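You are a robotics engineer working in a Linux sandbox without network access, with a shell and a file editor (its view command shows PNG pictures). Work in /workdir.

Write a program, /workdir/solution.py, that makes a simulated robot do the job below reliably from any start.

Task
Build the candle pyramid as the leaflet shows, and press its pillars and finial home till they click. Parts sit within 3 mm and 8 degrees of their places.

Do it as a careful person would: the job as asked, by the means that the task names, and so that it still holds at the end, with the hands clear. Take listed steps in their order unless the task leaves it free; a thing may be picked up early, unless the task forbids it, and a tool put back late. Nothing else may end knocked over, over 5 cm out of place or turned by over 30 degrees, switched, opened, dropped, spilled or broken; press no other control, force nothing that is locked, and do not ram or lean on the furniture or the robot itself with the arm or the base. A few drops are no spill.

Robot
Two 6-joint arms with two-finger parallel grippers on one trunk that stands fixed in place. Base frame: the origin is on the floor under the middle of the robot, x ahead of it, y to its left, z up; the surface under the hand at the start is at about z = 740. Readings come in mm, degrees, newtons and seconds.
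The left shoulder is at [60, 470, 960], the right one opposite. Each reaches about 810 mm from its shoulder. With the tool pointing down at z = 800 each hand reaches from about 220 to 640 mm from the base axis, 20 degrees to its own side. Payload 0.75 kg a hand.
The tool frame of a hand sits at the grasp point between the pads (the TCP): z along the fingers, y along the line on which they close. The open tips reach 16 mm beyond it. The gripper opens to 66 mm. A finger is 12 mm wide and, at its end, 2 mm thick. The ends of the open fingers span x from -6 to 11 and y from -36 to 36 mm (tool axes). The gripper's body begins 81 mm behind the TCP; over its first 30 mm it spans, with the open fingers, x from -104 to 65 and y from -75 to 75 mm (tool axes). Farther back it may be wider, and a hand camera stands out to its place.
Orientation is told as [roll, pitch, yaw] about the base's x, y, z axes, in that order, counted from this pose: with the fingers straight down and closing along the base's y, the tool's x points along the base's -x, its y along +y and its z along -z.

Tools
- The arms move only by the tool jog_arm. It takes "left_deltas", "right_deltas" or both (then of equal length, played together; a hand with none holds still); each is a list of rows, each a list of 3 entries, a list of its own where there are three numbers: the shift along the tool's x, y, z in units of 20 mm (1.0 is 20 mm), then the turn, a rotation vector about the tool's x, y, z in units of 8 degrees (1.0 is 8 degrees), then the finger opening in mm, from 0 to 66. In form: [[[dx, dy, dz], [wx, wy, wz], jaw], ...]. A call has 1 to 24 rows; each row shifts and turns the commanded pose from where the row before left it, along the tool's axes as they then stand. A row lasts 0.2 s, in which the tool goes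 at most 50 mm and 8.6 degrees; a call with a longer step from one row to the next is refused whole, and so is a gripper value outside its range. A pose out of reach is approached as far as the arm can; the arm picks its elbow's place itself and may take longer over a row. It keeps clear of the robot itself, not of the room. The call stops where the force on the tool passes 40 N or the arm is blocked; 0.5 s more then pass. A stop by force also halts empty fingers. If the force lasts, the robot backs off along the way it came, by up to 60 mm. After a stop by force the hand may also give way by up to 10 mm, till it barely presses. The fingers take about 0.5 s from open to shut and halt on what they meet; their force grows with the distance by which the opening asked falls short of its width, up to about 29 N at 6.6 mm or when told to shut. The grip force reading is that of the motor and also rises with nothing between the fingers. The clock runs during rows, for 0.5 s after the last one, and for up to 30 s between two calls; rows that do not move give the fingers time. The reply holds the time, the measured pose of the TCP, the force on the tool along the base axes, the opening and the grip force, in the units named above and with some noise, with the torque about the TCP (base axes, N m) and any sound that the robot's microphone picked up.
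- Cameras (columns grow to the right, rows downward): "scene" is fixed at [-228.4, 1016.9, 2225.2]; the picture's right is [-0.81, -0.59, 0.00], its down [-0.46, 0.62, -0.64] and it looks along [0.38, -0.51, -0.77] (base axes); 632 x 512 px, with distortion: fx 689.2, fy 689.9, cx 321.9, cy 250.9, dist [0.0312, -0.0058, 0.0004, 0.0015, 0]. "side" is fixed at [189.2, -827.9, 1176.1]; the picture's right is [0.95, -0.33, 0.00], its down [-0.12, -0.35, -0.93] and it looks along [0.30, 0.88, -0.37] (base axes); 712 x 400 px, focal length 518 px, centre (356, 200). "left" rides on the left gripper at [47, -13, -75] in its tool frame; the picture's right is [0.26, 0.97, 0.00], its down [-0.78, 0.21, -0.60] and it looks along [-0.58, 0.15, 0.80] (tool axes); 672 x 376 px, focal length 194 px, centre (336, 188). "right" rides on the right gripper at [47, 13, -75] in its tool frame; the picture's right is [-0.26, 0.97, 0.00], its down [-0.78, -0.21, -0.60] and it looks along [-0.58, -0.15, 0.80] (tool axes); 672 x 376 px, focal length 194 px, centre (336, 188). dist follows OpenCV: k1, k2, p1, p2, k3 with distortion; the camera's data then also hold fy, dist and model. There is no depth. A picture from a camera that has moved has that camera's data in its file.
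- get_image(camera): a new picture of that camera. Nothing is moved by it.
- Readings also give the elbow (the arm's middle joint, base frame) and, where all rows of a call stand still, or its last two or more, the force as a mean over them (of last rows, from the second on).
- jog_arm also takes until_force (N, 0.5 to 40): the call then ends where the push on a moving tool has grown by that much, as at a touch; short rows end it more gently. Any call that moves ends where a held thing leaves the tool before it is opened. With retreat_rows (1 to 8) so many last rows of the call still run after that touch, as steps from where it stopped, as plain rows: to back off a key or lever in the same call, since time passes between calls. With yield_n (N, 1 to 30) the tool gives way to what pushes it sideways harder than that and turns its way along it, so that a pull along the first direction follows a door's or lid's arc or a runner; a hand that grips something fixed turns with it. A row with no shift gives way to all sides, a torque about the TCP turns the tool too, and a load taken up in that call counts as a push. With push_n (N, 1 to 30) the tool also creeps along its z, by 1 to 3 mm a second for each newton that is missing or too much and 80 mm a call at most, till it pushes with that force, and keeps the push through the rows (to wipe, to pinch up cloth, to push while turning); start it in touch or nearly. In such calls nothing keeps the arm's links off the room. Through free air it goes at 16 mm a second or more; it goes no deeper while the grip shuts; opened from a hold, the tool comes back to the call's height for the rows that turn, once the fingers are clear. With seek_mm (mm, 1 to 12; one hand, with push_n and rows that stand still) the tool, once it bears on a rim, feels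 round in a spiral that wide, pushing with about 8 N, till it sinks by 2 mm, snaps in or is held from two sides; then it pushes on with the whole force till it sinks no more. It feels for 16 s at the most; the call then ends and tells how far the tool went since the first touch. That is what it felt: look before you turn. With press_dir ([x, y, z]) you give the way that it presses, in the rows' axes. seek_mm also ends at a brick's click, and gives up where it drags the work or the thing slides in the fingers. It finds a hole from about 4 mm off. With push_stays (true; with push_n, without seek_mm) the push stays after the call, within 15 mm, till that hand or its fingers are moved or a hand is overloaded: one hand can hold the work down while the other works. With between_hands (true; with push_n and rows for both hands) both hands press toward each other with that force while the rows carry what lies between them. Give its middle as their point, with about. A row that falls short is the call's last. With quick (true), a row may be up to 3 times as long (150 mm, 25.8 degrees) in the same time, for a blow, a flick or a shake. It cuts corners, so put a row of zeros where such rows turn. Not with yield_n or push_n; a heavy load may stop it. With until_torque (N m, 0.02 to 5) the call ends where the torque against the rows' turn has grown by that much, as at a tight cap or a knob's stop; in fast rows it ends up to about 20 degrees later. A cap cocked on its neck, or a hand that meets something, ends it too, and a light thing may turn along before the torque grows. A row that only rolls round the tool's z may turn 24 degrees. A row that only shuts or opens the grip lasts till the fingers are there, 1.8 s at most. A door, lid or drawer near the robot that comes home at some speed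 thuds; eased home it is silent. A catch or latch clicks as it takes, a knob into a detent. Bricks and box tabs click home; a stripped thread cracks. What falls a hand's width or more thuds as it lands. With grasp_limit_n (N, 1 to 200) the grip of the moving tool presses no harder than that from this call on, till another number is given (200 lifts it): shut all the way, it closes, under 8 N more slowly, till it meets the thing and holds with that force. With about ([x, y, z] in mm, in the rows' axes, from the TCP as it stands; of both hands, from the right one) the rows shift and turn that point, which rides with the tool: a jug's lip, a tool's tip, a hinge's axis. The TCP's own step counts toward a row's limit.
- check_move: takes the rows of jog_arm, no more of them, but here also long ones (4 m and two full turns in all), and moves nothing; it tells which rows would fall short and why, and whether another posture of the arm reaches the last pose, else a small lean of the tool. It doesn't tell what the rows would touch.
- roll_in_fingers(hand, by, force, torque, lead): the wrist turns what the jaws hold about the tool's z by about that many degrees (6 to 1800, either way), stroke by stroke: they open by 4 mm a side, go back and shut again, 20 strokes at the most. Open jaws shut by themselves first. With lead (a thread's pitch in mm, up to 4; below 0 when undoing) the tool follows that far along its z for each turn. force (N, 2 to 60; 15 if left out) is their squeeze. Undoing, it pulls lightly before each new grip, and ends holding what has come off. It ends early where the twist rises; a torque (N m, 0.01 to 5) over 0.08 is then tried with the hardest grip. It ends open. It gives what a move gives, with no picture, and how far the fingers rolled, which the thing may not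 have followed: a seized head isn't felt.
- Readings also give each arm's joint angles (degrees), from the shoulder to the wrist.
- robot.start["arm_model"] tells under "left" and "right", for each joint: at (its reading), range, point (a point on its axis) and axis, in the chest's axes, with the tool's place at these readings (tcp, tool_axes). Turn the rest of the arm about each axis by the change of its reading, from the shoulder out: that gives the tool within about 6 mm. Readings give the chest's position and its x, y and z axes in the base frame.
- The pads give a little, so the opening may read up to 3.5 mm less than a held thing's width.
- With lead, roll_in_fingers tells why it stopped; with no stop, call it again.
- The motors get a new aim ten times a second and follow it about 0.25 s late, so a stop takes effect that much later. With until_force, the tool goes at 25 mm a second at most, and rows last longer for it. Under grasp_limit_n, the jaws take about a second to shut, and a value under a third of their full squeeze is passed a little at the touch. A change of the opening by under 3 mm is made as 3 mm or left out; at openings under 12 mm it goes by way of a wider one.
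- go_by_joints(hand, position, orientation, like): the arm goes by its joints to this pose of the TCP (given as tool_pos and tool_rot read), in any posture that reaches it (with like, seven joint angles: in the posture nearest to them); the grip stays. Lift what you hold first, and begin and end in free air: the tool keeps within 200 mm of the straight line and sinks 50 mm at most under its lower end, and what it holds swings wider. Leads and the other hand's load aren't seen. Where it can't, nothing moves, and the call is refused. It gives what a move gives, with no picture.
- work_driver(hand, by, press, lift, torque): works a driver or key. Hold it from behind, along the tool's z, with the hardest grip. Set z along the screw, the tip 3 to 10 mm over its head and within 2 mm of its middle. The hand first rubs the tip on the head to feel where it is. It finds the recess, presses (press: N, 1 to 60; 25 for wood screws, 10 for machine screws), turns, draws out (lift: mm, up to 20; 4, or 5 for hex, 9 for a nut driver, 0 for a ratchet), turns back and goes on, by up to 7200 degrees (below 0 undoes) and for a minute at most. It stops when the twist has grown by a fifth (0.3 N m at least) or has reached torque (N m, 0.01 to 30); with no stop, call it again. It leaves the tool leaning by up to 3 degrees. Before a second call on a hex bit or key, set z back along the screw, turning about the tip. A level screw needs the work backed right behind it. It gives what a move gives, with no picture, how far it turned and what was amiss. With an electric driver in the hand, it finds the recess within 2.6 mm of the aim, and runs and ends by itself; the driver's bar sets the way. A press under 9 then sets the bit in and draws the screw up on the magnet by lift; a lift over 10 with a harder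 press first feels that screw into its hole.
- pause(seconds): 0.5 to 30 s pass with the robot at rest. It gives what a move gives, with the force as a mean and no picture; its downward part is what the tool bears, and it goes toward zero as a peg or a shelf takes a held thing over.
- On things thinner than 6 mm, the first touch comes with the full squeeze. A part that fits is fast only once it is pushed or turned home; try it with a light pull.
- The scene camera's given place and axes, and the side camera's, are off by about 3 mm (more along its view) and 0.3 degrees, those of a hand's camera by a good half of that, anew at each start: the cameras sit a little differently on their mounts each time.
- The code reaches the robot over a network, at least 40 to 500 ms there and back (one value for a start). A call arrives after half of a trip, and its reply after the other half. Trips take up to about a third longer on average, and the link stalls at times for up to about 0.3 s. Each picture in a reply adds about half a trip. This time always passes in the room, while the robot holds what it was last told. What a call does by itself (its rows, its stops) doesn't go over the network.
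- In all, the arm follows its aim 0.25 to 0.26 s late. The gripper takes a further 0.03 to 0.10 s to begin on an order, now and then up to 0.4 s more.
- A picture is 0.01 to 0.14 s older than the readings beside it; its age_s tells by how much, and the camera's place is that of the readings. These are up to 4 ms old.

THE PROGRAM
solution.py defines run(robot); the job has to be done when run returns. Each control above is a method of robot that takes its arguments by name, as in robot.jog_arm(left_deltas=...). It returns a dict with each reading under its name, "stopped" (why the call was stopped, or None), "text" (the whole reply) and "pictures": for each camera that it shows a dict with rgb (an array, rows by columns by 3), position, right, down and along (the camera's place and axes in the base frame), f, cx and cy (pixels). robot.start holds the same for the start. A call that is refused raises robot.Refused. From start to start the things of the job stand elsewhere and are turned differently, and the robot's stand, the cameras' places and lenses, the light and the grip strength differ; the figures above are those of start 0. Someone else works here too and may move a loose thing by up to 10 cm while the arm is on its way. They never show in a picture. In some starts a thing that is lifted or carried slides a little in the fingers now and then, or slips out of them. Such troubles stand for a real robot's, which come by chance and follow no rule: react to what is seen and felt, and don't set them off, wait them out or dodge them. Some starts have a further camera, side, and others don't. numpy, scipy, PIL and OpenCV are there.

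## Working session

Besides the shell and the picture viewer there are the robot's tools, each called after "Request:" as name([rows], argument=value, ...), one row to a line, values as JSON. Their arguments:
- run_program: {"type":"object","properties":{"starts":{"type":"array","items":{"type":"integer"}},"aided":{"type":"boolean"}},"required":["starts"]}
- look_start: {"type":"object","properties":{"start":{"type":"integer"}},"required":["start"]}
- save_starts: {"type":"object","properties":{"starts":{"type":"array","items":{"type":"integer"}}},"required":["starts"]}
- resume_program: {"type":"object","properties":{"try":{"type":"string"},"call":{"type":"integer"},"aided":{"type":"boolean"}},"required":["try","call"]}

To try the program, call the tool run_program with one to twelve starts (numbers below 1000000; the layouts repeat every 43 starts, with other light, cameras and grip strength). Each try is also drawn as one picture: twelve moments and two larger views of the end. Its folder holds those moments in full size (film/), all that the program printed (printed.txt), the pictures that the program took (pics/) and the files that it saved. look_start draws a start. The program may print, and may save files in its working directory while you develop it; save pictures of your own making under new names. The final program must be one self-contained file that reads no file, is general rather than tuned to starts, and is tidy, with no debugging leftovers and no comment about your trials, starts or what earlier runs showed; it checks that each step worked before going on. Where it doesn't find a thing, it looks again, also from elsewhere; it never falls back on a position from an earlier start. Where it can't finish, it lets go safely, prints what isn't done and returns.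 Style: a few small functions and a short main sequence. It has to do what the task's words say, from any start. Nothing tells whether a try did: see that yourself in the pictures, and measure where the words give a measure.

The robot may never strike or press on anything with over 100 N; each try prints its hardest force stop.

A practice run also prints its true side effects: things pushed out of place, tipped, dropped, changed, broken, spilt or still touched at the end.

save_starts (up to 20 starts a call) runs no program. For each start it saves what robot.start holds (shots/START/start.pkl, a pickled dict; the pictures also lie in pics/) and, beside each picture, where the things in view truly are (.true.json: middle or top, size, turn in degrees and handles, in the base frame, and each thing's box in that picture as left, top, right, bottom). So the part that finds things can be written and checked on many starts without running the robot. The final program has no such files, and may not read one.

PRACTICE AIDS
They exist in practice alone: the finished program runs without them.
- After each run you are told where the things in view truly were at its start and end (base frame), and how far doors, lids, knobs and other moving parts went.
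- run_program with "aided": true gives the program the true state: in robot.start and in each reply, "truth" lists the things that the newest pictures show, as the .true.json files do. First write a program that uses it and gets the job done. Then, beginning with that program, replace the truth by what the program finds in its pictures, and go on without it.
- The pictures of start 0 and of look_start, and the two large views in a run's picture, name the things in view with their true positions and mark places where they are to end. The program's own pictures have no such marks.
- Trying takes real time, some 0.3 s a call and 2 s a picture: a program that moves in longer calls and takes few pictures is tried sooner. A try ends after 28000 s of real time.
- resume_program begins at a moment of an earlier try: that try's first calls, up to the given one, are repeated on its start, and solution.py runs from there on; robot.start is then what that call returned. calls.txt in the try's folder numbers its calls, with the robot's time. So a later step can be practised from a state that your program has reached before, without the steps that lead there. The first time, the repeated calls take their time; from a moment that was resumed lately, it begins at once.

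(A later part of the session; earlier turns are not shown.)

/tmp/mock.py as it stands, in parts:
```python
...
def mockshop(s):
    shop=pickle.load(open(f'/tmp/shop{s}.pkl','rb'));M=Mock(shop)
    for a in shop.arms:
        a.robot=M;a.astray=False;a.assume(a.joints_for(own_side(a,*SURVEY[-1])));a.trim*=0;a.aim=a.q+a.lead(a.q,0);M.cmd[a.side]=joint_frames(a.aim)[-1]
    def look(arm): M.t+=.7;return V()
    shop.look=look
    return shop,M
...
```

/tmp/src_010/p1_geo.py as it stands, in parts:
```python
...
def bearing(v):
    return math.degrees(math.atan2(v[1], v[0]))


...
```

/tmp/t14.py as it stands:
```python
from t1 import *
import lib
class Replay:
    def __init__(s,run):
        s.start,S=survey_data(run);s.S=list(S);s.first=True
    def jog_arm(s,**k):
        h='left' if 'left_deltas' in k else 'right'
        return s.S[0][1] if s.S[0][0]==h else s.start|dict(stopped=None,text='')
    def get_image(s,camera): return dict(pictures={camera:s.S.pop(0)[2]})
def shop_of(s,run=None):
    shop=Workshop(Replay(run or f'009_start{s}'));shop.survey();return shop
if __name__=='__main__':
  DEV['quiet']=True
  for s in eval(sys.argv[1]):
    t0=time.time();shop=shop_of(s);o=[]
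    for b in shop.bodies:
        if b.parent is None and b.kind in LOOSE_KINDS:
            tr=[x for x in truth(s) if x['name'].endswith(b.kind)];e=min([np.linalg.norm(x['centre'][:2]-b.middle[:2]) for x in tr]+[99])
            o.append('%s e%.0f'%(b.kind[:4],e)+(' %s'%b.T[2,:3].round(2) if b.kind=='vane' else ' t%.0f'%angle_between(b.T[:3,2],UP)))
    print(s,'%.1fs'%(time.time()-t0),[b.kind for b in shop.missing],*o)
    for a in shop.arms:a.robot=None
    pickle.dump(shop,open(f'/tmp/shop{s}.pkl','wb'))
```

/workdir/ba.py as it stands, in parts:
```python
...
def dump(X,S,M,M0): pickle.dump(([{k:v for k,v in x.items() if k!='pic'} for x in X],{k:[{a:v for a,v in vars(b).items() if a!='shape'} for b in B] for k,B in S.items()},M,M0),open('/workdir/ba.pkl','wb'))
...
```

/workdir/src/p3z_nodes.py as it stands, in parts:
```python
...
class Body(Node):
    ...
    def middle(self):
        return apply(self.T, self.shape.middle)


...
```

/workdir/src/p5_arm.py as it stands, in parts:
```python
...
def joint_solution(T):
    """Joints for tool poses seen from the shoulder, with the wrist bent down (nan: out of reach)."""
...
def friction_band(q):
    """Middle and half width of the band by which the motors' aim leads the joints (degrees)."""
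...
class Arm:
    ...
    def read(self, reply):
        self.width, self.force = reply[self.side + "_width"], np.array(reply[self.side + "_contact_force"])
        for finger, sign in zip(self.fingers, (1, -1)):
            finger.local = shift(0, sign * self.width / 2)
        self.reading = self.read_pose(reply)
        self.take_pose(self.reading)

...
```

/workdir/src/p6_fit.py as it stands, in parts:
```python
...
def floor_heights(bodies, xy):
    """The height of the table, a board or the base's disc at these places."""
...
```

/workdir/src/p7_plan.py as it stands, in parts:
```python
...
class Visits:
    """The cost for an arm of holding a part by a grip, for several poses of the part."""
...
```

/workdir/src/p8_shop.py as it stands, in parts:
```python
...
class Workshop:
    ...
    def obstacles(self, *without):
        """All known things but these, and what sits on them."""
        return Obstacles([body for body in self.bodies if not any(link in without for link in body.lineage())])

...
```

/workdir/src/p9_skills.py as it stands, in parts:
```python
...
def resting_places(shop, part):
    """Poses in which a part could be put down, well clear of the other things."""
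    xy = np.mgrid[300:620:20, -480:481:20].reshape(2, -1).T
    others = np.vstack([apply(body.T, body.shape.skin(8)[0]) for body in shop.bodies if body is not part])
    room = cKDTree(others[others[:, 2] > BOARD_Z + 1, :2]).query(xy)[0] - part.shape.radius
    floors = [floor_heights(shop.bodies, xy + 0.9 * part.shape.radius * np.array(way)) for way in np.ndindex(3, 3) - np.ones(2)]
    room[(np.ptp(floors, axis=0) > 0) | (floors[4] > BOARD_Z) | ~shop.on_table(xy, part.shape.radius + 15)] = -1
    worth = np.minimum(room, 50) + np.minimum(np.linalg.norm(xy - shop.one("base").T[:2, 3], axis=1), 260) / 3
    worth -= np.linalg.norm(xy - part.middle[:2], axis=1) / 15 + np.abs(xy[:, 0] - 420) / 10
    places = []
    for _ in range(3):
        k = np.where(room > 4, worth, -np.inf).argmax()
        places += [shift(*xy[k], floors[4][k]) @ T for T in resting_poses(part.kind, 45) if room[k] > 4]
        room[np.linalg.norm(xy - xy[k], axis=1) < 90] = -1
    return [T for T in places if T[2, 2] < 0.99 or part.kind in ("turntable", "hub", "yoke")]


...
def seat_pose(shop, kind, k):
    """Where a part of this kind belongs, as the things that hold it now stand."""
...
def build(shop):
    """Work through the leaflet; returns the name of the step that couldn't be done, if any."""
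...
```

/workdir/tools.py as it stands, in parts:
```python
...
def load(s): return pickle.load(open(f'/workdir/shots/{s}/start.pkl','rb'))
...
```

```bash
cd /workdir; cat src/p8_shop.py; cat /tmp/mock.py
```

```text
# ---------------------------------------------------------------- the workshop

LOOSE_KINDS = ["base", "turntable", "hub"] + ["vane"] * 6 + ["fir", "toadstool", "snowman", "finial"]
ON_STANDS = {
    "right board": [("candle", shift(*at)) for at in CANDLE_STANDS] + [("pillar", shift(*at)) for at in PILLAR_STANDS]
    + [("spindle", shift(*SPINDLE_STAND))],
    "left board": [("yoke", shift(0, 0, 8))],
}
SURVEY = [(370, 155, 945, -15, -10), (330, 165, 945, -30, 0), (500, 240, 945, -100, -35),
          (550, 430, 950, -105, -20), (385, 570, 945, -90, 25), (315, 550, 945, -65, 50)]
PARKED = (300, 500, 990, -20, 10)
FLAT = (10, 10, 0.05, 0.02, 0.02, 3)
NUDGE = (5, 5, 2, 8, 8, 8)
SEEN, BORNE_OUT = 18, 0.27


def own_side(arm, x, y, z, heading, tilt):
    """The tool pose that is given for the left arm, mirrored for the right one."""
    sign = 1 if arm.side == "left" else -1
    return tool_pose(x, sign * y, z, sign * heading, tilt)


def laid_flat(T):
    return shift(*T[:2, 3], TABLE_Z) @ turn("z", bearing(T[:3, 0]))


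def pooled(scores, bodies):
    """The share of these bodies' edges that a view bears out."""
    counts, shares = np.array([scores.get(body, (0, 0.0)) for body in bodies]).T
    return counts @ shares / max(counts.sum(), 1)


class Workshop:
    """The two arms, and what is known of the things on the table."""

    def __init__(self, robot):
        self.belief = Belief()
        self.arms = [Arm(robot, side, self.belief) for side in ("right", "left")]
        self.things = [Body(kind, np.eye(4)) for kind in LOOSE_KINDS]
        self.missing = list(self.things)
        self.outline = None

    @property
    def bodies(self):
        """The things whose places are known."""
        return [body for body in self.things if not any(link in self.missing for link in body.lineage())]

    def all(self, kind):
        return [body for body in self.things if body.kind == kind]

    def one(self, kind):
        return self.all(kind)[0]

    def obstacles(self, *without):
        """All known things but these, and what sits on them."""
        return Obstacles([body for body in self.bodies if not any(link in without for link in body.lineage())])

    def settle(self, body, parent, T, sigma, frame=None):
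        """Take a thing to be at this pose, on this parent."""
        self.belief.attach(body, parent, T, sigma, frame)
        if body in self.missing:
            self.missing.remove(body)
        if body not in self.things:
            self.things.append(body)
        return body

    def lose(self, body):
        body.local, body.parent, body.seat, body.clicked = body.T, None, None, False
        if body not in self.missing:
            self.missing.append(body)

    def travel(self, arm, T, opening=None):
        """Move a hand to a pose round the known things, after the other one has got out of the way."""
        for other in self.arms:
            if other is not arm and abs(other.tool.T[1, 3]) < 420:
                self.go(other, own_side(other, *PARKED))
        if opening is not None:
            arm.opening = opening
        self.go(arm, T)

    def go(self, arm, T):
        goal = arm.joints_for(T)
        path = plan_path(arm, goal, self.obstacles(arm.held)) if np.isfinite(goal).all() else None
        if path is None:
            raise Trouble("no free way")
        arm.follow(path)

    def fit(self, view, wanted):
        """Correct the belief by a view of these bodies; returns how well it shows each of them."""
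        arm, bodies = view.arm, self.bodies + view.arm.fingers
        refine(self.belief, view, arm.camera, bodies, wanted)
        return matches(view, bodies, wanted)

    def look(self, arm):
        """Take a picture and correct the belief by the things that are where they were thought to be."""
        view = arm.view(arm.picture(), arm.q)
        wanted = [body for body in self.bodies if body.kind != "leaflet"
                  and np.linalg.norm(body.middle - view.T[:3, 3]) < 300 + body.shape.radius] + arm.fingers
        saved = self.belief.save()
        view.scores = self.fit(view, wanted)
        doubted = [body for body, (count, share) in view.scores.items() if count >= SEEN and share < BORNE_OUT]
        if doubted:
            self.belief.restore(saved)
            self.fit(view, [body for body in wanted if body not in doubted])
            view.scores = matches(view, self.bodies + arm.fingers, wanted)
        dev_look(self, arm, view, doubted)  #dev
        return view

    def riders(self, body):
        return [other for other in self.bodies if other.parent is body]

    def confirm(self, view, body, sigma, frame=None):
        """Whether a view shows a body, if need be by letting it have moved within these spreads."""
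        count, share = view.scores.get(body, (0, 0.0))
        if count < SEEN or share > 0.42:
            return True
        return self.try_moved(view, body, np.eye(4), sigma, frame) or share > BORNE_OUT

    def try_moved(self, view, body, change, sigma, frame=None):
        """Take a body to have moved by about this change, if the view then fits better."""
        family = [other for other in self.bodies if body in other.lineage()]
        saved, before = self.belief.save(), pooled(view.scores, family)
        body.local = body.local @ change
        self.belief.loosen(body, sigma, frame)
        scores = self.fit(view, family)
        log("moved?", body.kind, view.scores.get(body), round(before, 2), "->", round(pooled(scores, family), 2), step_between(saved[1][self.belief.nodes.index(body)]["local"], body.local))  #dev
        if pooled(scores, family) > max(before + 0.06, 0.34):
            view.scores.update(scores)
            return True
        self.belief.restore(saved)
        view.T = view.arm.camera.T
        return False

    def track(self, view, body):
        """Whether a view shows a body and what carries it, after allowing for them to have shifted or turned."""
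        for link in body.lineage()[::-1]:
            if link.kind in ("turntable", "hub") and view.scores.get(link, (0,))[0] >= SEEN:
                yaw = best_yaw(link, [view], [rider for rider in self.riders(link) if rider.kind != "spindle"])
                if abs(yaw) > 4:
                    self.try_moved(view, link, turn("z", yaw), (0, 0, 0, 0, 0, 3))
            flat = link.kind in SUPPORTS
            if not self.confirm(view, link, np.multiply(FLAT, 0.7) if flat else NUDGE, None if flat else shift(*link.middle)):
                if link is body or flat:
                    return False
        return True

    def look_at(self, point, distance, arms=None):
        """Views of a point from several sides."""
        views = []
        for arm in arms or [min(self.arms, key=lambda arm: np.linalg.norm(arm.stand.T[:3, 3] - point))]:
            for swing, tilt in ((-45, 5), (0, -15), (45, 5)):
                T = tool_pose(0, 0, 0, bearing(point - arm.stand.T[:3, 3]) + swing, tilt)
                stops = [shift(*point - T[:3, :3] @ [-0.7 * way, 0, 0.7 * way] + UP * rise) @ T
                         for way, rise in ((distance, 0), (distance, 50), (1.5 * distance, 0), (distance, 110))]
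                obstacles = self.obstacles(arm.held)
                stop = next((T for T in stops if strain(arm.joints_for(T)) < 3 and hand_clearance(arm, T, obstacles) > 20), None)
                if stop is not None:
                    with contextlib.suppress(Trouble):
                        self.travel(arm, stop, None if arm.held else 66)
                        views.append(self.look(arm))
        return views

    def find_missing(self):
        """Look for lost things near where they last were, and then all over the table."""
        for body in list(self.missing):
            x, y = np.clip(body.middle[:2], (280, -520), (620, 520))
            views = self.look_at(np.array([x, y, TABLE_Z]), 200) if body in self.missing else []
            if views:
                self.search(views, (x - 200, x + 200, y - 200, y + 200))
        if self.missing:
            spots = [(x, y, TABLE_Z) for y in (-400, -150, 150, 400) for x in (350, 560)]
            self.search([view for spot in spots for view in self.look_at(np.array(spot), 200)])

    def survey(self):
        """Look over the table with both hands, calibrate the arms and find the things."""
        right, left = self.arms
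        left.follow([left.joints_for(own_side(left, 330, 260, 1000, -30, 0))])
        views = []
        for arm in self.arms:
            shots = []
            for stop in SURVEY:
                arm.follow([arm.joints_for(own_side(arm, *stop))])
                shots.append((arm.picture(), arm.q))
            arm.gain = table_gain([picture for picture, _ in shots])
            views += [arm.view(*shot) for shot in shots]
        for arm in self.arms:
            self.find_board(arm, [view for view in views if view.arm is arm])
        self.outline = Sweep(self.placed(views), self.bodies, (100, 900, -900, 900), 1).table_outline()
        self.search([view for view in views if view.arm is left], (200, 800, -300, 340), ["base"])
        for view in views[::-1]:
            own = self.one(view.arm.side + " board")
            self.refit(view, [body for body in self.bodies if own not in body.lineage()])
        self.find_leaflet(self.placed(views))
        self.find_standing_vanes(views)
        self.search(views)

    def refit(self, view, wanted):
        """Correct the belief by an earlier view."""
        now = view.arm.q
        view.arm.assume(view.q)
        scores = self.fit(view, wanted)
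        view.arm.assume(now)
        return scores

    @staticmethod
    def placed(views):
        return [view.arm.place(view) for view in views]

    def find_board(self, arm, views):
        """Find the board on an arm's side, and calibrate the arm on it."""
        kind = arm.side + " board"
        area = (200, 780, 0, 640) if arm.side == "left" else (200, 780, -660, 0)
        board = Body(kind, np.eye(4))
        stands = [(Body(part, at, board), at) for part, at in ON_STANDS[kind]]
        for body in [board] + [part for part, _ in stands]:
            self.settle(body, body.parent, body.T, (0.4, 0.4, 0.1, 0.7, 0.7, 0.5))
        saved = self.belief.save()
        for T in Sweep(views, [], area, 3).guesses(kind, 4):
            self.belief.restore(saved)
            self.settle(board, None, T, np.multiply(FLAT, (2, 2, 1, 1, 1, 1.7)))
            scores = [self.refit(view, [board] + [part for part, _ in stands] + arm.fingers)[board] for view in views]
            log(kind, [round(share, 2) for _, share in scores])  #dev
            if np.median([share for _, share in scores]) > 0.33:
                return
        raise Trouble(f"the {kind} isn't in sight")

    def find_leaflet(self, views):
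        guesses = Sweep(views, self.bodies, (520, 920, -350, 400)).guesses("leaflet", 2)
        leaflet = best_fit("leaflet", guesses, views, self.bodies)[0]
        self.things.append(leaflet)

    def find_standing_vanes(self, views):
        board = self.one("left board")
        for vane, stand in zip(self.all("vane"), VANE_STANDS):
            found, score = best_fit("vane", [board.T @ stand], views, self.bodies)
            if score > GOOD_FIT and np.abs(step_between(board.T @ stand, found.T)).max() < 6:
                self.settle(vane, board, board.T @ stand, (1, 0.5, 0.3, 2, 2, 2))

    def on_table(self, xy, margin):
        """Whether places lie on the table, in front of the leaflet."""
        free = depth_inside(self.outline, xy) > margin
        for leaflet in self.all("leaflet"):
            x, y = np.moveaxis((xy - leaflet.T[:2, 3]) @ leaflet.T[:2, :2], -1, 0)
            free &= (x < -margin) | (np.abs(y) > 215 + margin)
        return free

    def search(self, views, area=SEARCH_AREA, kinds=None):
        """Look for the missing things in these views."""
        sweep = Sweep(self.placed(views), self.bodies, area)
        for body in [body for body in self.missing if kinds is None or body.kind in kinds]:
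            sweep.allowed = self.on_table(sweep.xy, 80 if body.kind == "base" else 0)
            found = sweep.locate(body.kind, views, self.bodies)
            log("found", body.kind, found and found.middle.round(), found and found.T[2, :3].round(2))  #dev
            if found and body.kind in SUPPORTS:
                flipped = found.T[:3, 0] @ body.T[:3, 0] < 0
                self.settle(body, None, laid_flat(found.T) @ turn("z", 180 * flipped), FLAT)
            elif found:
                self.settle(body, None, found.T, (2.5, 2.5, 1, 3, 3, 3), shift(*found.middle))


from t14 import *
class Mock:
    """kinematic robot: follows its command exactly"""
    def __init__(s,shop):
        s.shop=shop;s.cmd={a.side:joint_frames(a.aim)[-1] for a in shop.arms};s.t=0;s.calls=0;s.pushing=False;s.head=0
    def jog_arm(s,**k):
        a=[a for a in s.shop.arms if a.side+'_deltas' in k][0];h=a.side
        for d,w,o in k[h+'_deltas']:
            assert np.linalg.norm(d)<=2.5 and np.linalg.norm(w)*8<=8.6,(d,w)
            s.cmd[h]=s.cmd[h]@nudged(np.eye(4),np.r_[np.array(d)*20,np.array(w)*8]);s.t+=.2
        s.t+=.8;s.calls+=1;u=joint_solution(s.cmd[h]);mid,half=friction_band(a.q if abs(u-a.q).max()<1 else u);q=np.clip(a.q,u-mid-half,u-mid+half)
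        if s.pushing: q=a.q
        if a.held and a.held.kind in SEATS and s.down: q=a.joints_for(shift(0,0,4)@a.pose_at(q))
        T=shift(*SHOULDERS[h])@joint_frames(q)[-1]
        return {h+'_tool_pos':T[:3,3],h+'_tool_rot':Rotation.from_matrix(T[:3,:3]*[-1,1,-1]).as_euler('xyz',degrees=True),h+'_width':o if o else a.grip.width-1,h+'_contact_force':[0,0,0],'stopped':None,'text':'heard: snap' if s.pushing else ''}
    down=False
class V: scores={}
def mockshop(s):
    shop=pickle.load(open(f'/tmp/shop{s}.pkl','rb'));M=Mock(shop)
    for a in shop.arms:
        a.robot=M;a.astray=False;a.assume(a.joints_for(own_side(a,*SURVEY[-1])));a.trim*=0;a.aim=a.q+a.lead(a.q,0);M.cmd[a.side]=joint_frames(a.aim)[-1]
    def look(arm): M.t+=.7;return V()
    shop.look=look
    return shop,M
_push=Arm.push_down
def pd(a,*x): a.robot.pushing=True;_push(a,*x);a.robot.pushing=False
Arm.push_down=pd
_lower=lib.lower
def lw(a,p): a.robot.down=True;_lower(a,p);a.robot.down=False
lib.G['lower']=lw
_lg=lib.let_go
def lg2(shop,arm,parent):
    part=arm.held;r=_lg(shop,arm,parent)
    if parent is None and part.kind!='base': part.local=shift(0,0,3)@part.local
    return r
lib.G['let_go']=lg2
def scatter(shop,seed,n):
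    """new random poses for the finial, hub and n loose vanes"""
    rng=np.random.default_rng(seed);board=shop.one('left board');V_=shop.all('vane')
    for v,st in zip(V_,VANE_STANDS): shop.settle(v,board,board.T@st,(1,.5,.3,2,2,2))
    loose=[V_[i] for i in rng.choice(6,n,replace=False)]+[shop.one('finial')]
    for b in loose: shop.lose(b)
    for b in loose:
        ob=Obstacles([x for x in shop.bodies if x.kind!='left board'])
        while 1:
            P=[T for T in resting_poses(b.kind) if T[2,2]<.9];xy=apply(board.T,[rng.uniform(-215,90),rng.uniform(-130,150),0])[:2]
            T=shift(*xy,floor_heights(shop.bodies,xy[None])[0])@P[rng.integers(len(P))]
            if ob.distance(b.shape,T)>3 and shop.on_table(xy[None],25)[0] and Obstacles([board]).distance(b.shape,shift(0,0,1)@T)>0: break
        shop.settle(b,None,T,(1,1,1,2,2,2))
if __name__=='__main__':
    keep=sys.argv[2].split(',')
    def lg(*a):
        if a[0].strip() in keep: print('%.1f'%(time.time()-t0),*a)
    lib.G['log']=lg
    for s in eval(sys.argv[1]):
        shop,M=mockshop(s%100)
        if s>=100: scatter(shop,s,s//100%5)
        t0=time.time();r=build(shop);print('==',s,r,'cpu %.0f sim %.0f calls %d'%(time.time()-t0,M.t,M.calls),shop.one('base').T[:2,3],flush=True)
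```

```bash
cd /workdir; python3 - <<'E'
import re
p='src/p9_skills.py';s=open(p).read()
s=s.replace("""floors = [floor_heights(shop.bodies, xy + 0.9 * part.shape.radius * np.array(way)) for way in np.ndindex(3, 3) - np.ones(2)]""",
"""ways = 0.9 * part.shape.radius * (np.array(list(np.ndindex(3, 3))) - 1)
    floors = [floor_heights(shop.bodies, xy + way) for way in ways]""")
open(p,'w').write(s)
E
export OMP_NUM_THREADS=1 OPENBLAS_NUM_THREADS=1; cd /tmp; (timeout 550 python3 mock.py "(7,22)" PLAN,TROUBLE,PRESS,rotor,handier,SITS > m1.txt 2>&1 &) ; timeout 550 python3 mock.py "(37,35)" PLAN,TROUBLE,PRESS,rotor,handier > m2.txt 2>&1; sleep 5; cat m1.txt | cut -c1-170 | head -70; cat m2.txt | cut -c1-170
```

```text
0.6 PLAN turntable left 0.63 [ 0.  0. 35.] [ 0.33 -0.33 -0.88] [-68.  57.  54.   5.  41.  -5.]
0.7 SITS turntable [ 0.58 -0.53  1.    0.24]
0.8 PLAN fir right 0.76 [-0.  0. 34.] [ 0.33 -0.33 -0.88] [ 57.  22. 123. -38.  47. 131.]
1.0 SITS fir [0.1  0.57 0.19 0.08]
1.5 PLAN toadstool right 0.95 [ 0. -0. 34.] [-0.    0.47 -0.88] [  16.   25.  118.   44.   38. -114.]
1.8 SITS toadstool [ 0.69 -0.57  0.55  0.14]
2.4 PLAN snowman right 1.02 [-0. -0. 36.] [ 0.33 -0.33 -0.88] [ 43.  49.  69. -33.  63. 104.]
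2.7 SITS snowman [-0.53 -0.17  0.28  0.06]
3.3 PLAN candle right 0.42 [ 0. -0. 52.] [ 0.24  0.24 -0.94] [42. 41. 78. -1. 39. -3.]
3.5 SITS candle [-0.59  0.78  1.2   0.26]
3.9 PLAN candle right 0.47 [ 0. -0. 52.] [ 0.17  0.3  -0.94] [ 34.  35.  89.  12.  36. -34.]
4.0 SITS candle [-0.29  0.8   0.58  0.14]
4.3 PLAN candle right 0.63 [-0.  0. 52.] [ 0.51 -0.14 -0.85] [ 42.  32. 100. -47.  39.  93.]
4.6 SITS candle [0.26 0.11 0.56 0.17]
4.7 PLAN candle right 0.68 [-0. -0. 52.] [ 0.12  0.45 -0.88] [ 15.  28. 107.  40.  36. -91.]
5.0 SITS candle [4.67 0.11 0.2  1.29]
5.0 TROUBLE candle 4 it doesn't sit right
5.2 PLAN candle left 0.45 [ 0.  0. 52.] [ 0.24 -0.24 -0.94] [-44.  36.  87.  -9.  38.  26.]
5.3 SITS candle [ 0.02 -0.52  0.14  0.04]
5.4 PLAN pillar right 0.18 [  0.   0. 103.] [ 0.33  0.33 -0.88] [ 36.  45.  63.   4.  43. -11.]
5.5 SITS pillar [0.42 1.91 3.05 0.58]
5.7 PRESS pillar right 0.78 [ 0.18  0.18 -0.97] [54. 45. 54. -1. 64. -4.]
5.7 SITS pillar [0.42 1.91 3.05 0.58]
5.8 PLAN pillar right 0.23 [  0.  -0. 103.] [ 0.45  0.12 -0.88] [ 32.  35.  82. -16.  36.  28.]
6.4 SITS pillar [ 0.59 -2.51 -4.03  0.75]
6.4 TROUBLE pillar 2 it doesn't sit right
6.4 PLAN pillar right 0.18 [  0.   0. 103.] [ 0.45  0.12 -0.88] [ 66.  41.  71.   3.  40. -10.]
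6.5 SITS pillar [-0.93 -0.72 -1.26  0.25]
6.7 PRESS pillar right 0.79 [ 0.25  0.07 -0.97] [67. 48. 49.  0. 67. -7.]
6.7 SITS pillar [-0.93 -0.72 -1.26  0.25]
6.8 PLAN yoke left 0.81 [-22.    0.    5.5] [ 0.14 -0.   -0.99] [-15.  33. 102.   4.  38. -17.]
6.9 SITS yoke [1.32 1.81 1.09 0.74]
7.5 PLAN spindle right 1.23 [ -0.  -0. 130.] [ 0.41  0.23 -0.88] [ 19.  25.  92.   7.  36. -15.]
7.7 SITS spindle [ 2.84 -0.19 -4.85  0.92]
7.7 TROUBLE spindle 1 it doesn't sit right
8.3 PLAN spindle right 1.2 [ -0.  -0. 130.] [ 0.41  0.23 -0.88] [61. 37. 67. -4. 50.  4.]
8.4 SITS spindle [ 2.63  0.13 -2.72  0.55]
8.4 TROUBLE spindle 1 it doesn't sit right
9.1 PLAN spindle right 1.2 [ -0.  -0. 130.] [ 0.41  0.23 -0.88] [61. 37. 67. -4. 50.  4.]
9.1 SITS spindle [ 1.76  0.69 -1.26  0.26]
9.5 PLAN hub left 1.26 [ 0.  0. 11.] [ 0.  0. -1.] [-32.  20. 128.   1.  33.  -2.]
9.7 SITS hub [-1.76 -0.44 -8.72  1.46]
9.9 PLAN vane left 7.12 [17.  -0.   9.2] [-0.59  0.81 -0.  ] [-29.  28. 142.  69.  50. -35.]
10.2   rotor 30 inf
33.0   handier 21 4.978418064633381
33.9 PLAN vane None inf
49.9   handier 0 inf
49.9 TROUBLE vane 1 no grip would do
50.1 PLAN vane None inf
65.8   handier 0 inf
65.8 TROUBLE vane 1 no grip would do
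66.0 PLAN vane None inf
81.4   handier 0 inf
81.4 TROUBLE vane 1 no grip would do
81.6 PLAN vane None inf
97.1   handier 0 inf
97.1 TROUBLE vane 1 no grip would do
97.3 PLAN vane None inf
112.8   handier 0 inf
112.8 TROUBLE vane 1 no grip would do
== 7 vane 1 cpu 113 sim 612 calls 312 [362.14  56.3 ]
0.5 PLAN turntable right 0.57 [ 0.  0. 35.] [-0.23  0.41 -0.88] [  24.   30.  108.   38.   44. -103.]
0.7 SITS turntable [-0.12  1.67  2.19  0.45]
1.0 PLAN fir right 2.76 [-0. -0. 34.] [-0.83  0.   -0.56] [-24.  38. 113.  42.  62.  36.]
1.6 SITS fir [0.36 2.13 1.36 0.39]
1.9 PLAN toadstool right 0.89 [-0.  0. 34.] [ 0.23  0.41 -0.88] [ -2.  28. 112.  43.  36. -97.]
2.3 SITS toadstool [ 0.26 -0.77  0.65  0.27]
2.6 PLAN snowman right 0.85 [ 0. -0. 20.] [ 0.11  0.39 -0.91] [  7.  30. 110.  37.  38. -96.]
2.7 SITS snowman [-1.28  0.42  0.81  0.35]
3.4 PLAN candle right 0.31 [ 0. -0. 52.] [ 0.35  0.2  -0.91] [28. 44. 74. -2. 38.  3.]
0.6 PLAN turntable right 1.67 [ 0.  0. 35.] [-0.24 -0.14 -0.96] [ 44.  26. 111.   1.  39.   6.]
0.9 PLAN fir right 0.8 [ 0.  0. 34.] [ 0.    0.41 -0.91] [   5.   19.  131.   42.   39. -123.]
1.6 PLAN toadstool right 0.93 [-0.  0. 34.] [ 0.12  0.45 -0.88] [  -7.   29.  113.   42.   45. -119.]
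2.3 PLAN snowman right 0.76 [-0. -0. 36.] [ 0.29  0.29 -0.91] [  0.  40.  86.  22.  41. -59.]
2.9 TROUBLE snowman 1 it doesn't sit right
3.5 PLAN snowman left 0.66 [-0. -0. 36.] [ 0.11 -0.39 -0.91] [-54.  39.  81.  -4.  37.   9.]
4.2 PLAN candle right 0.31 [ 0.  0. 52.] [ 0.47  0.   -0.88] [ 36.  40.  83. -29.  38.  53.]
4.8 PLAN candle right 0.39 [ 0.  0. 52.] [ 0.23  0.41 -0.88] [ 18.  36.  91.  31.  39. -68.]
5.3 PLAN candle right 0.44 [ 0. -0. 52.] [ 0.34  0.   -0.94] [ 21.  33.  94. -14.  37.  28.]
5.8 PLAN candle right 0.48 [ 0. -0. 52.] [ 0.33 -0.09 -0.94] [ 15.  31.  97. -19.  37.  42.]
6.1 PLAN pillar right 0.18 [  0.   0. 103.] [ 0.45  0.12 -0.88] [19. 39. 75. -4. 40.  4.]
6.8 PRESS pillar right 0.78 [ 0.25  0.07 -0.97] [59. 46. 53. -1. 69. -2.]
6.9 PLAN pillar right 0.18 [  0.   0. 103.] [ 0.41  0.23 -0.88] [26. 46. 61.  1. 47. -7.]
7.1 PRESS pillar right 0.78 [ 0.22  0.13 -0.97] [47. 41. 61. -2. 65.  1.]
7.2 PLAN yoke left 0.77 [-22.   -0.    5.5] [ 0.21  0.   -0.98] [-23.  44.  81.   5.  46. -26.]
8.0 PLAN spindle right 1.21 [  0.   0. 130.] [ 0.45  0.12 -0.88] [  8.  33.  78.   4.  44. -11.]
8.2 TROUBLE spindle 1 it doesn't sit right
9.0 PLAN spindle left 1.2 [ -0.  -0. 130.] [ 0.12 -0.45 -0.88] [-53.  32.  75.   5.  47. -10.]
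9.1 TROUBLE spindle 1 it doesn't sit right
9.8 PLAN spindle left 1.21 [ -0.  -0. 130.] [ 0.12 -0.45 -0.88] [-54.  32.  75.   6.  48. -11.]
10.2 PLAN hub left 1.1 [ 0.  0. 11.] [ 0.12  0.45 -0.88] [ -53.   33.  109.   44.   48. -120.]
10.7 PLAN vane None inf
25.8   handier 0 inf
25.8 TROUBLE vane 1 no grip would do
26.0 PLAN vane None inf
41.3   handier 0 inf
41.3 TROUBLE vane 1 no grip would do
41.4 PLAN vane None inf
56.2   handier 0 inf
56.2 TROUBLE vane 1 no grip would do
56.3 PLAN vane None inf
70.8   handier 0 inf
70.8 TROUBLE vane 1 no grip would do
71.0 PLAN vane None inf
85.4   handier 0 inf
85.4 TROUBLE vane 1 no grip would do
85.6 PLAN vane None inf
99.9   handier 0 inf
99.9 TROUBLE vane 1 no grip would do
== 37 vane 1 cpu 100 sim 540 calls 268 [421.1    2.03]
0.5 PLAN turntable left 0.52 [ 0.  0. 35.] [-0.   -0.47 -0.88] [-66.  54.  60.   6.  37.  -8.]
0.8 PLAN fir right 0.76 [ 0. -0. 34.] [-0.12  0.45 -0.88] [  18.   19.  130.   46.   41. -128.]
1.4 PLAN toadstool right 0.89 [-0. -0. 34.] [ 0.35 -0.2  -0.91] [ 36.  26. 114. -39.  35.  99.]
1.9 PLAN snowman right 0.95 [-0.  0. 36.] [ 0.    0.41 -0.91] [ 27.  27. 112.  38.  36. -93.]
2.6 PLAN candle right 0.41 [ 0.  0. 52.] [ 0.24  0.24 -0.94] [41. 38. 84.  3. 37. -7.]
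3.1 PLAN candle right 0.47 [ 0.  0. 52.] [ 0.17  0.3  -0.94] [ 33.  34.  93.  16.  36. -39.]
3.6 PLAN candle right 1.07 [ 0. -0. 52.] [ 0.46 -0.26 -0.85] [ 43.  33.  98. -44.  46. 103.]
4.1 PLAN candle right 1.43 [ 0. -0. 52.] [-0.    0.64 -0.77] [   7.   34.  101.   52.   54. -119.]
4.5 TROUBLE candle 4 it doesn't sit right
4.7 PLAN candle left 0.53 [ 0.  0. 52.] [ 0.33 -0.09 -0.94] [-50.  34.  91.  17.  37. -43.]
4.9 PLAN pillar right 0.18 [  0.   0. 103.] [ 0.41  0.23 -0.88] [38. 42. 68. -4. 41. 10.]
5.3 PRESS pillar right 0.78 [ 0.22  0.13 -0.97] [55. 50. 46.  0. 69. -1.]
5.4 PLAN pillar right 0.23 [  0.   0. 103.] [ 0.33  0.33 -0.88] [ 26.  34.  84.  17.  36. -31.]
5.7 TROUBLE pillar 2 it doesn't sit right
5.8 PLAN pillar right 0.18 [ -0.   0. 103.] [ 0.33  0.33 -0.88] [67. 44. 65.  3. 44. -6.]
6.0 PRESS pillar left 0.79 [-0.   -0.26 -0.97] [-56.  13. 109.  -2.  41.   9.]
6.2 PLAN yoke left 0.81 [22.  -0.   5.5] [ 0.14 -0.   -0.99] [-14.  38.  91.   4.  42. -16.]
6.9 PLAN spindle right 1.22 [  0.  -0. 130.] [ 0.41  0.23 -0.88] [ 17.  25.  92.  12.  37. -21.]
7.6 PLAN hub left 1.11 [ 0.  0. 11.] [-0.  0. -1.] [-32.  25. 117.   1.  37.   4.]
8.8 PLAN vane left 3.88 [16. -0. 11.] [-0.21 -0.   -0.98] [ -9.  30. 118.  50.  49. -62.]
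10.0 PLAN vane None inf
32.9   handier 0 inf
32.9 TROUBLE vane 2 no grip would do
33.7 PLAN vane None inf
56.6   handier 0 inf
56.6 TROUBLE vane 2 no grip would do
57.4 PLAN vane None inf
78.0   handier 0 inf
78.0 TROUBLE vane 2 no grip would do
78.8 PLAN vane None inf
100.7   handier 0 inf
100.7 TROUBLE vane 2 no grip would do
101.3 PLAN vane None inf
123.7   handier 0 inf
123.7 TROUBLE vane 2 no grip would do
124.6 PLAN vane None inf
147.6   handier 0 inf
147.6 TROUBLE vane 2 no grip would do
== 35 vane 2 cpu 148 sim 558 calls 289 [356.1   74.38]
```

```bash
cd /tmp; python3 - <<'E'
s=open('mock.py').read()
s=s.replace("""        for d,w,o in k[h+'_deltas']:""","""        q=a.q
        for d,w,o in k[h+'_deltas']:""")
s=s.replace("""np.array(w)*8]);s.t+=.2
        s.t+=.8;s.calls+=1;u=joint_solution(s.cmd[h]);mid,half=friction_band(a.q if abs(u-a.q).max()<1 else u);q=np.clip(a.q,u-mid-half,u-mid+half)
""","""np.array(w)*8]);s.t+=.2
            u=joint_solution(s.cmd[h]);mid,half=friction_band(u-friction_band(u)[0]);q=np.clip(q,u-mid-half,u-mid+half)
        s.t+=.8;s.calls+=1
""")
open('mock.py','w').write(s)
E
cat > t16.py <<'E'
from mock import *
lib.G['log']=lambda *a:None
for s in (35,1,4,5,7,11,18,21,22,37):
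    shop,M=mockshop(s);DEV['skip']=['vane','finial'];r=build(shop)
    print(s,r,shop.one('base').T[:2,3],round(bearing(shop.one('base').T[:3,0])),[(v.middle.round(),v.T[2,:3].round(2),round(bearing(v.T[:3,0]))) for v in shop.all('vane') if v.T[2,2]<.9],flush=True)
    del shop.look
    for a in shop.arms:a.robot=None
    pickle.dump(shop,open(f'/tmp/tower{s}.pkl','wb'))
E
export OMP_NUM_THREADS=1 OPENBLAS_NUM_THREADS=1; python3 t16.py
```

```text
35 None [353.89  77.89] -33 [(array([304., 354., 753.]), array([ 0.02, -0.86,  0.51]), -98), (array([618., 542., 749.]), array([-0.09, -0.84,  0.54]), 86), (array([345., 440., 752.]), array([-0.12, -0.67,  0.73]), -17), (array([384., 529., 760.]), array([ 0.04, -0.56,  0.83]), -162)]
1 None [413.85 -23.88] -33 [(array([347., 386., 750.]), array([ 0.06, -0.97,  0.24]), -150)]
4 None [359.8   83.81] 123 [(array([304., 489., 753.]), array([ 0.01, -0.85,  0.52]), -97), (array([578., 297., 751.]), array([-0.03, -0.94,  0.34]), -164)]
5 None [407.66  23.83] -57 [(array([369., 382., 754.]), array([ 0.14, -0.94,  0.31]), -71)]
7 None [359.82  59.84] -33 [(array([322., 476., 753.]), array([ 0.01, -0.85,  0.53]), -69)]
11 None [407.82  47.82] 123 [(array([345., 244., 751.]), array([ 0.17, -0.98,  0.02]), -102), (array([366., 482., 751.]), array([ 0.16, -0.99,  0.02]), 83)]
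18 None [407.78 -11.85] -33 [(array([666., 350., 750.]), array([-0.15, -0.64,  0.75]), 87), (array([346., 262., 751.]), array([ 0.17, -0.99,  0.03]), -98)]
21 None [371.93  29.92] 123 [(array([537., 253., 754.]), array([ 0.14, -0.95,  0.27]), 37)]
22 None [467.67  24.27] -33 [(array([602., 408., 752.]), array([-0.09, -0.71,  0.7 ]), -99), (array([673., 157., 751.]), array([ 0.16, -0.99,  0.03]), 158)]
37 None [419.73   5.68] 135 [(array([659., 420., 754.]), array([ 0.24, -0.97,  0.06]), -96)]
```

```bash
cd /tmp; cat > t17.py <<'E'
from mock import *
lib.G['log']=lambda *a:None
def tower(s):
    shop=pickle.load(open(f'/tmp/tower{s}.pkl','rb'));return shop
if __name__=='__main__':
  for s in (35,1,4,5,7,11,18,21,22,37):
    shop=tower(s)
    print('start',s,'hub',shop.one('hub').T[:3,3],shop.one('hub').T[2,:3])
    for v in shop.all('vane'):
        if v.T[2,2]>.9: continue
        ob=shop.obstacles(v);seats=[seat_pose(shop,'vane',k) for k in range(6)]
        out=[]
        for name,gr in (('root',ROOT_GRIPS),('edge',EDGE_GRIPS)):
            best=[]
            for arm in shop.arms:
                pk=[g.cost+Visits(arm,g,v,np.array([v.T]),LIFT).best(ob)[0] for g in gr]
                st=[Visits(arm,g,v,np.array([v.T]),LIFT).strains[0] for g in gr]
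                ok=[i for i in range(len(gr)) if np.isfinite(pk[i])]
                pl=[Visits(arm,gr[i],v,np.array(seats),34).best(ob)[0] for i in ok]
                out.append(f'{name} {arm.side[0]} reach {np.isfinite(st).sum()} picks {len(ok)} {min(pk):.1f} both {np.isfinite(pl).sum()} {min([pk[i]+p for i,p in zip(ok,pl)],default=np.inf):.1f}') if np.isfinite(st).sum() else None
        print('  ',v.middle.round(),v.T[2,:3].round(2),round(bearing(v.T[:3,0])),' | '.join(out),flush=True)
E
export OMP_NUM_THREADS=1 OPENBLAS_NUM_THREADS=1; python3 t17.py
```

```text
start 35 hub [352.68  77.91 899.59] [-0. -0.  1.]
   [304. 354. 753.] [ 0.02 -0.86  0.51] -98 root l reach 68 picks 0 inf both 0 inf | edge l reach 59 picks 0 inf both 0 inf
   [618. 542. 749.] [-0.09 -0.84  0.54] 86 root l reach 60 picks 0 inf both 0 inf
   [345. 440. 752.] [-0.12 -0.67  0.73] -17 root l reach 68 picks 0 inf both 0 inf | edge l reach 64 picks 0 inf both 0 inf
   [384. 529. 760.] [ 0.04 -0.56  0.83] -162 root l reach 65 picks 11 2.8 both 11 3.6 | edge l reach 68 picks 25 2.6 both 18 5.2
start 1 hub [413.36 -25.06 899.63] [ 0.   -0.01  1.  ]
   [347. 386. 750.] [ 0.06 -0.97  0.24] -150 root l reach 25 picks 0 inf both 0 inf | edge l reach 34 picks 17 3.4 both 6 6.8
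start 4 hub [359.71  83.24 899.45] [-0.  0.  1.]
   [304. 489. 753.] [ 0.01 -0.85  0.52] -97 root l reach 68 picks 0 inf both 0 inf | edge l reach 49 picks 0 inf both 0 inf
   [578. 297. 751.] [-0.03 -0.94  0.34] -164 edge l reach 20 picks 0 inf both 0 inf
start 5 hub [407.9   23.48 899.52] [-0.  0.  1.]
   [369. 382. 754.] [ 0.14 -0.94  0.31] -71 root l reach 24 picks 0 inf both 0 inf | edge l reach 36 picks 24 3.1 both 14 6.0
start 7 hub [358.24  59.58 899.26] [-0.  0.  1.]
   [322. 476. 753.] [ 0.01 -0.85  0.53] -69 root l reach 68 picks 0 inf both 0 inf | edge l reach 50 picks 11 3.7 both 11 6.9
start 11 hub [407.79  47.47 899.79] [-0. -0.  1.]
   [345. 244. 751.] [ 0.17 -0.98  0.02] -102 edge l reach 75 picks 54 3.0 both 33 5.3
   [366. 482. 751.] [ 0.16 -0.99  0.02] 83 root l reach 12 picks 0 inf both 0 inf | edge l reach 76 picks 64 3.3 both 41 5.5
start 18 hub [407.51 -13.09 899.6 ] [-0.    0.01  1.  ]
   [666. 350. 750.] [-0.15 -0.64  0.75] 87 root l reach 34 picks 0 inf both 0 inf
   [346. 262. 751.] [ 0.17 -0.99  0.03] -98 edge l reach 72 picks 0 inf both 0 inf
start 21 hub [370.3   30.17 899.57] [-0.   -0.01  1.  ]
   [537. 253. 754.] [ 0.14 -0.95  0.27] 37 root l reach 58 picks 0 inf both 0 inf | edge l reach 54 picks 34 3.0 both 19 5.2
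start 22 hub [466.42  24.51 899.69] [-0. -0.  1.]
   [602. 408. 752.] [-0.09 -0.71  0.7 ] -99 edge l reach 42 picks 0 inf both 0 inf
   [673. 157. 751.] [ 0.16 -0.99  0.03] 158 
start 37 hub [419.67   4.27 899.89] [-0.01 -0.    1.  ]
   [659. 420. 754.] [ 0.24 -0.97  0.06] -96 
```

```bash
cd /workdir; ls shots | tr '\n' ' '; ls shots/0 shots/0/pics; cat tools.py | head -60; python3 -c "
import json;d=json.load(open('shots/35/pics/'+[f for f in __import__('os').listdir('shots/35/pics') if 'scene.true' in f][0]));print(json.dumps(d)[:2500])"
```

```text
0 1 10 11 12 13 14 15 16 17 18 19 2 20 21 22 23 24 25 26 27 28 29 3 30 31 32 33 34 35 36 37 38 39 4 40 41 42 43 44 45 5 6 7 8 9 shots/0:
pics
start.pkl

shots/0/pics:
000_left.json
000_left.png
000_left.true.json
000_right.json
000_right.png
000_right.true.json
000_scene.json
000_scene.png
000_scene.true.json
000_side.json
000_side.png
000_side.true.json
import cv2, numpy as np, pickle, json, sys
def load(s): return pickle.load(open(f'/workdir/shots/{s}/start.pkl','rb'))
def bgr(p): return np.ascontiguousarray(p['rgb'][:,:,::-1])
def up(im,k,inter=cv2.INTER_CUBIC): return cv2.resize(im,None,fx=k,fy=k,interpolation=inter)
def grid(ims,n):
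    h=max(i.shape[0] for i in ims); w=max(i.shape[1] for i in ims)
    rows=(len(ims)+n-1)//n
    G=np.zeros((rows*h,n*w,3),np.uint8)
    for k,i in enumerate(ims):
        if i.ndim==2: i=cv2.cvtColor(i,cv2.COLOR_GRAY2BGR)
        G[k//n*h:k//n*h+i.shape[0],k%n*w:k%n*w+i.shape[1]]=i
    return G
def truth(s): return json.load(open(f'/workdir/shots/{s%43}/pics/000_scene.true.json'))['things']
def proj(p,X):
    X=np.asarray(X,float)-p['position'];z=X@p['along'];x=X@p['right']/z;y=X@p['down']/z
    if 'dist' in p:
        k1,k2,p1,p2,k3=p['dist'];r=x*x+y*y;g=1+k1*r+k2*r*r+k3*r**3
        x,y=x*g+2*p1*x*y+p2*(r+2*x*x),y*g+p1*(r+2*y*y)+2*p2*x*y
    return np.stack([p['cx']+p['f']*x,p['cy']+p.get('fy',p['f'])*y],-1)
def ortho(p,o,yaw,z,xr,yr,res):
    c,s=np.cos(np.radians(yaw)),np.sin(np.radians(yaw))
    a,b=np.meshgrid(np.arange(xr[1],xr[0],-res),np.arange(yr[1],yr[0],-res),indexing='ij')
    X=np.stack([o[0]+c*a-s*b,o[1]+s*a+c*b,0*a+z],-1);uv=proj(p,X).astype('f4')
    return cv2.remap(bgr(p),uv[...,0],uv[...,1],cv2.INTER_CUBIC)
def runlog(run): return pickle.load(open(f'/workdir/runs/{run}/log.pkl','rb'))
def runpics(run): return [e['pic'] for e in runlog(run) if e['kind']=='pic']
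def show(P,idx,name='a',k=2.0,box=(90,376,130,542),n=3):
    ims=[]
    for i in idx:
        im=bgr(P[i])
        im=up(im[::-1,::-1][box[0]:box[1],box[2]:box[3]],k) if im.shape[0]==376 else cv2.resize(im,(int((box[3]-box[2])*k),int((box[1]-box[0])*k)))
        cv2.putText(im,str(i),(5,25),0,1,(0,255,255),2);ims.append(im)
    cv2.imwrite(f'/workdir/v/{name}.png',grid(ims,n))
def face(p,c,w,h,res,gamma=1.0):
    """view re-projected with a virtual camera aimed at c, world z up; scale is mm at c"""
    c=np.array(c,float);v=c-p['position'];v/=np.linalg.norm(v);r=np.cross(v,[0,0,1]);r/=np.linalg.norm(r);u=np.cross(r,v)
    a,b=np.meshgrid(np.arange(-w/2,w/2,res),np.arange(h/2,-h/2,-res))
    uv=proj(p,c+a[...,None]*r+b[...,None]*u).astype('f4')
    im=cv2.remap(bgr(p),uv[...,0],uv[...,1],cv2.INTER_CUBIC)
    return (255*(im/255.)**gamma).astype('u1')
{"time_s": 0.0, "things": [{"name": "pyramid base", "centre": [504.0, 100.0, 755.0], "size": [196.0, 196.0, 31.0], "yaw": -172.0, "tilt": 0, "foot_top_z": [740.0, 771.0], "box": [330, 268, 442, 358]}, {"name": "turntable", "centre": [336.0, -120.0, 769.0], "size": [88.0, 88.0, 42.0], "yaw": 144.0, "tilt": 0, "foot_top_z": [748.0, 790.0], "box": [200, 302, 253, 342]}, {"name": "wooden fir", "centre": [327.0, -282.0, 776.0], "size": [24.0, 24.0, 57.0], "yaw": 111.0, "tilt": 0, "foot_top_z": [748.0, 805.0], "box": [131, 360, 148, 385]}, {"name": "toadstool", "centre": [440.0, -288.0, 770.0], "size": [25.0, 25.0, 45.0], "yaw": 30.0, "tilt": 0, "foot_top_z": [748.0, 793.0], "box": [168, 409, 186, 433]}, {"name": "snowman", "centre": [408.0, -213.0, 774.0], "size": [22.0, 22.0, 52.0], "yaw": 136.0, "tilt": 0, "foot_top_z": [748.0, 800.0], "box": [199, 363, 216, 388]}, {"name": "pyramid candle", "centre": [480.0, -99.0, 782.0], "size":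 [14.0, 14.0, 69.0], "yaw": -88.0, "tilt": 0, "foot_top_z": [748.0, 817.0], "box": [288, 341, 298, 370]}, {"name": "pyramid candle", "centre": [482.0, -161.0, 782.0], "size": [14.0, 14.0, 69.0], "yaw": -88.0, "tilt": 0, "foot_top_z": [748.0, 817.0], "box": [257, 365, 270, 395]}, {"name": "pyramid candle", "centre": [483.0, -223.0, 782.0], "size": [14.0, 14.0, 69.0], "yaw": -88.0, "tilt": 0, "foot_top_z": [748.0, 817.0], "box": [225, 392, 239, 422]}, {"name": "pyramid candle", "centre": [485.0, -285.0, 782.0], "size": [14.0, 14.0, 69.0], "yaw": -88.0, "tilt": 0, "foot_top_z": [748.0, 817.0], "box": [188, 421, 205, 452]}, {"name": "brass spindle", "centre": [568.0, -287.0, 817.0], "size": [28.0, 28.0, 137.0], "yaw": -88.0, "tilt": 2, "foot_top_z": [748.0, 886.0], "box": [215, 435, 239, 486]}, {"name": "yoke", "centre": [520.0, 365.0, 761.0], "size": [156.0, 24.0, 10.0], "yaw": 0.0, "tilt": 0, "foot_top_z": [756.0, 766.0], "box": [444, 220, 514, 262]}, {"name": "rotor hub", "centre": [372.0, 280.0, 762.0], "size": [54.0, 54.0, 28.0], "yaw": 10.0, "tilt": 0, "foot_top_z": [748.0, 776.0], "box": [379, 216, 406, 239]}, {"name": "vane", "centre": [346.0, 441.0, 751.0], "size": [95.0, 32.0, 40.0], "yaw": -17.0, "tilt": 44, "foot_top_z": [720.0, 782.0], "box": [411, 175, 449, 204]}, {"name": "vane", "centre": [305.0, 356.0, 752.0], "size": [95.0, 32.0, 40.0], "yaw": -98.0, "tilt": 59, "foot_top_z": [727.0, 776.0], "box": [373, 191, 411, 213]}, {"name": "vane", "centre": [386.0, 531.0, 759.0], "size": [95.0, 32.0, 40.0], "yaw": -162.0, "tilt"
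```

```bash
cd /workdir; python3 - <<'E'
from tools import *
import json
for s in list(range(46)):
    T=json.load(open(f'shots/{s}/pics/000_scene.true.json'))['things']
    V=[t for t in T if t['name']=='vane'];y=[t for t in T if t['name']=='yoke'][0]
    print(s,'yoke',y['centre'][:2],y['yaw'],[(tuple(int(c) for c in v['centre']),int(v['yaw']),v['tilt']) for v in V if v['tilt']>5])
E
```

```text
0 yoke [571.0, 318.0] -2.0 []
1 yoke [570.0, 215.0] 0.0 [((338, 382, 749), -152, 75)]
2 yoke [575.0, 328.0] 2.0 []
3 yoke [523.0, 319.0] -2.0 [((356, 452, 754), -17, 21), ((602, 247, 751), 63, 44)]
4 yoke [522.0, 375.0] 0.0 [((305, 487, 752), -98, 59)]
5 yoke [568.0, 331.0] -2.0 [((365, 383, 754), -71, 75)]
6 yoke [581.0, 222.0] 6.0 [((348, 385, 747), -127, 43)]
7 yoke [520.0, 365.0] 0.0 [((320, 476, 752), -69, 58)]
8 yoke [520.0, 229.0] 7.0 []
9 yoke [571.0, 315.0] 8.0 []
10 yoke [568.0, 322.0] 0.0 [((372, 432, 758), 40, 38)]
11 yoke [591.0, 322.0] -2.0 [((343, 244, 750), -103, 90), ((365, 481, 750), 83, 90)]
12 yoke [527.0, 285.0] -3.0 [((325, 294, 754), -6, 75)]
13 yoke [576.0, 330.0] -6.0 []
14 yoke [585.0, 328.0] -5.0 []
15 yoke [588.0, 236.0] -1.0 [((366, 356, 750), 53, 90)]
16 yoke [583.0, 321.0] -2.0 []
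17 yoke [574.0, 235.0] 6.0 []
18 yoke [576.0, 214.0] 2.0 [((342, 264, 750), -98, 90)]
19 yoke [579.0, 190.0] 7.0 [((644, 99, 754), 43, 75)]
20 yoke [582.0, 285.0] -3.0 []
21 yoke [476.0, 332.0] 2.0 []
22 yoke [620.0, 265.0] 0.0 [((598, 404, 751), -100, 48)]
23 yoke [518.0, 361.0] 1.0 []
24 yoke [523.0, 273.0] 0.0 []
25 yoke [578.0, 322.0] 0.0 []
26 yoke [533.0, 231.0] -5.0 [((328, 390, 755), -37, 18)]
27 yoke [583.0, 214.0] -5.0 []
28 yoke [570.0, 315.0] 0.0 []
29 yoke [571.0, 359.0] -3.0 [((376, 528, 751), -122, 51)]
30 yoke [575.0, 330.0] 2.0 []
31 yoke [578.0, 336.0] 10.0 []
32 yoke [572.0, 224.0] 8.0 [((347, 352, 749), -117, 31)]
33 yoke [570.0, 243.0] -1.0 []
34 yoke [570.0, 215.0] 0.0 []
35 yoke [520.0, 365.0] 0.0 [((346, 441, 751), -17, 44), ((305, 356, 752), -98, 59), ((386, 531, 759), -162, 35)]
36 yoke [531.0, 261.0] 2.0 []
37 yoke [570.0, 265.0] 0.0 []
38 yoke [569.0, 204.0] -7.0 []
39 yoke [532.0, 279.0] -2.0 [((321, 384, 754), -57, 75)]
40 yoke [520.0, 265.0] 0.0 []
41 yoke [525.0, 210.0] 2.0 []
42 yoke [531.0, 279.0] -7.0 []
43 yoke [571.0, 318.0] -2.0 []
44 yoke [570.0, 215.0] 0.0 [((338, 382, 749), -152, 75)]
45 yoke [575.0, 328.0] 2.0 []
```

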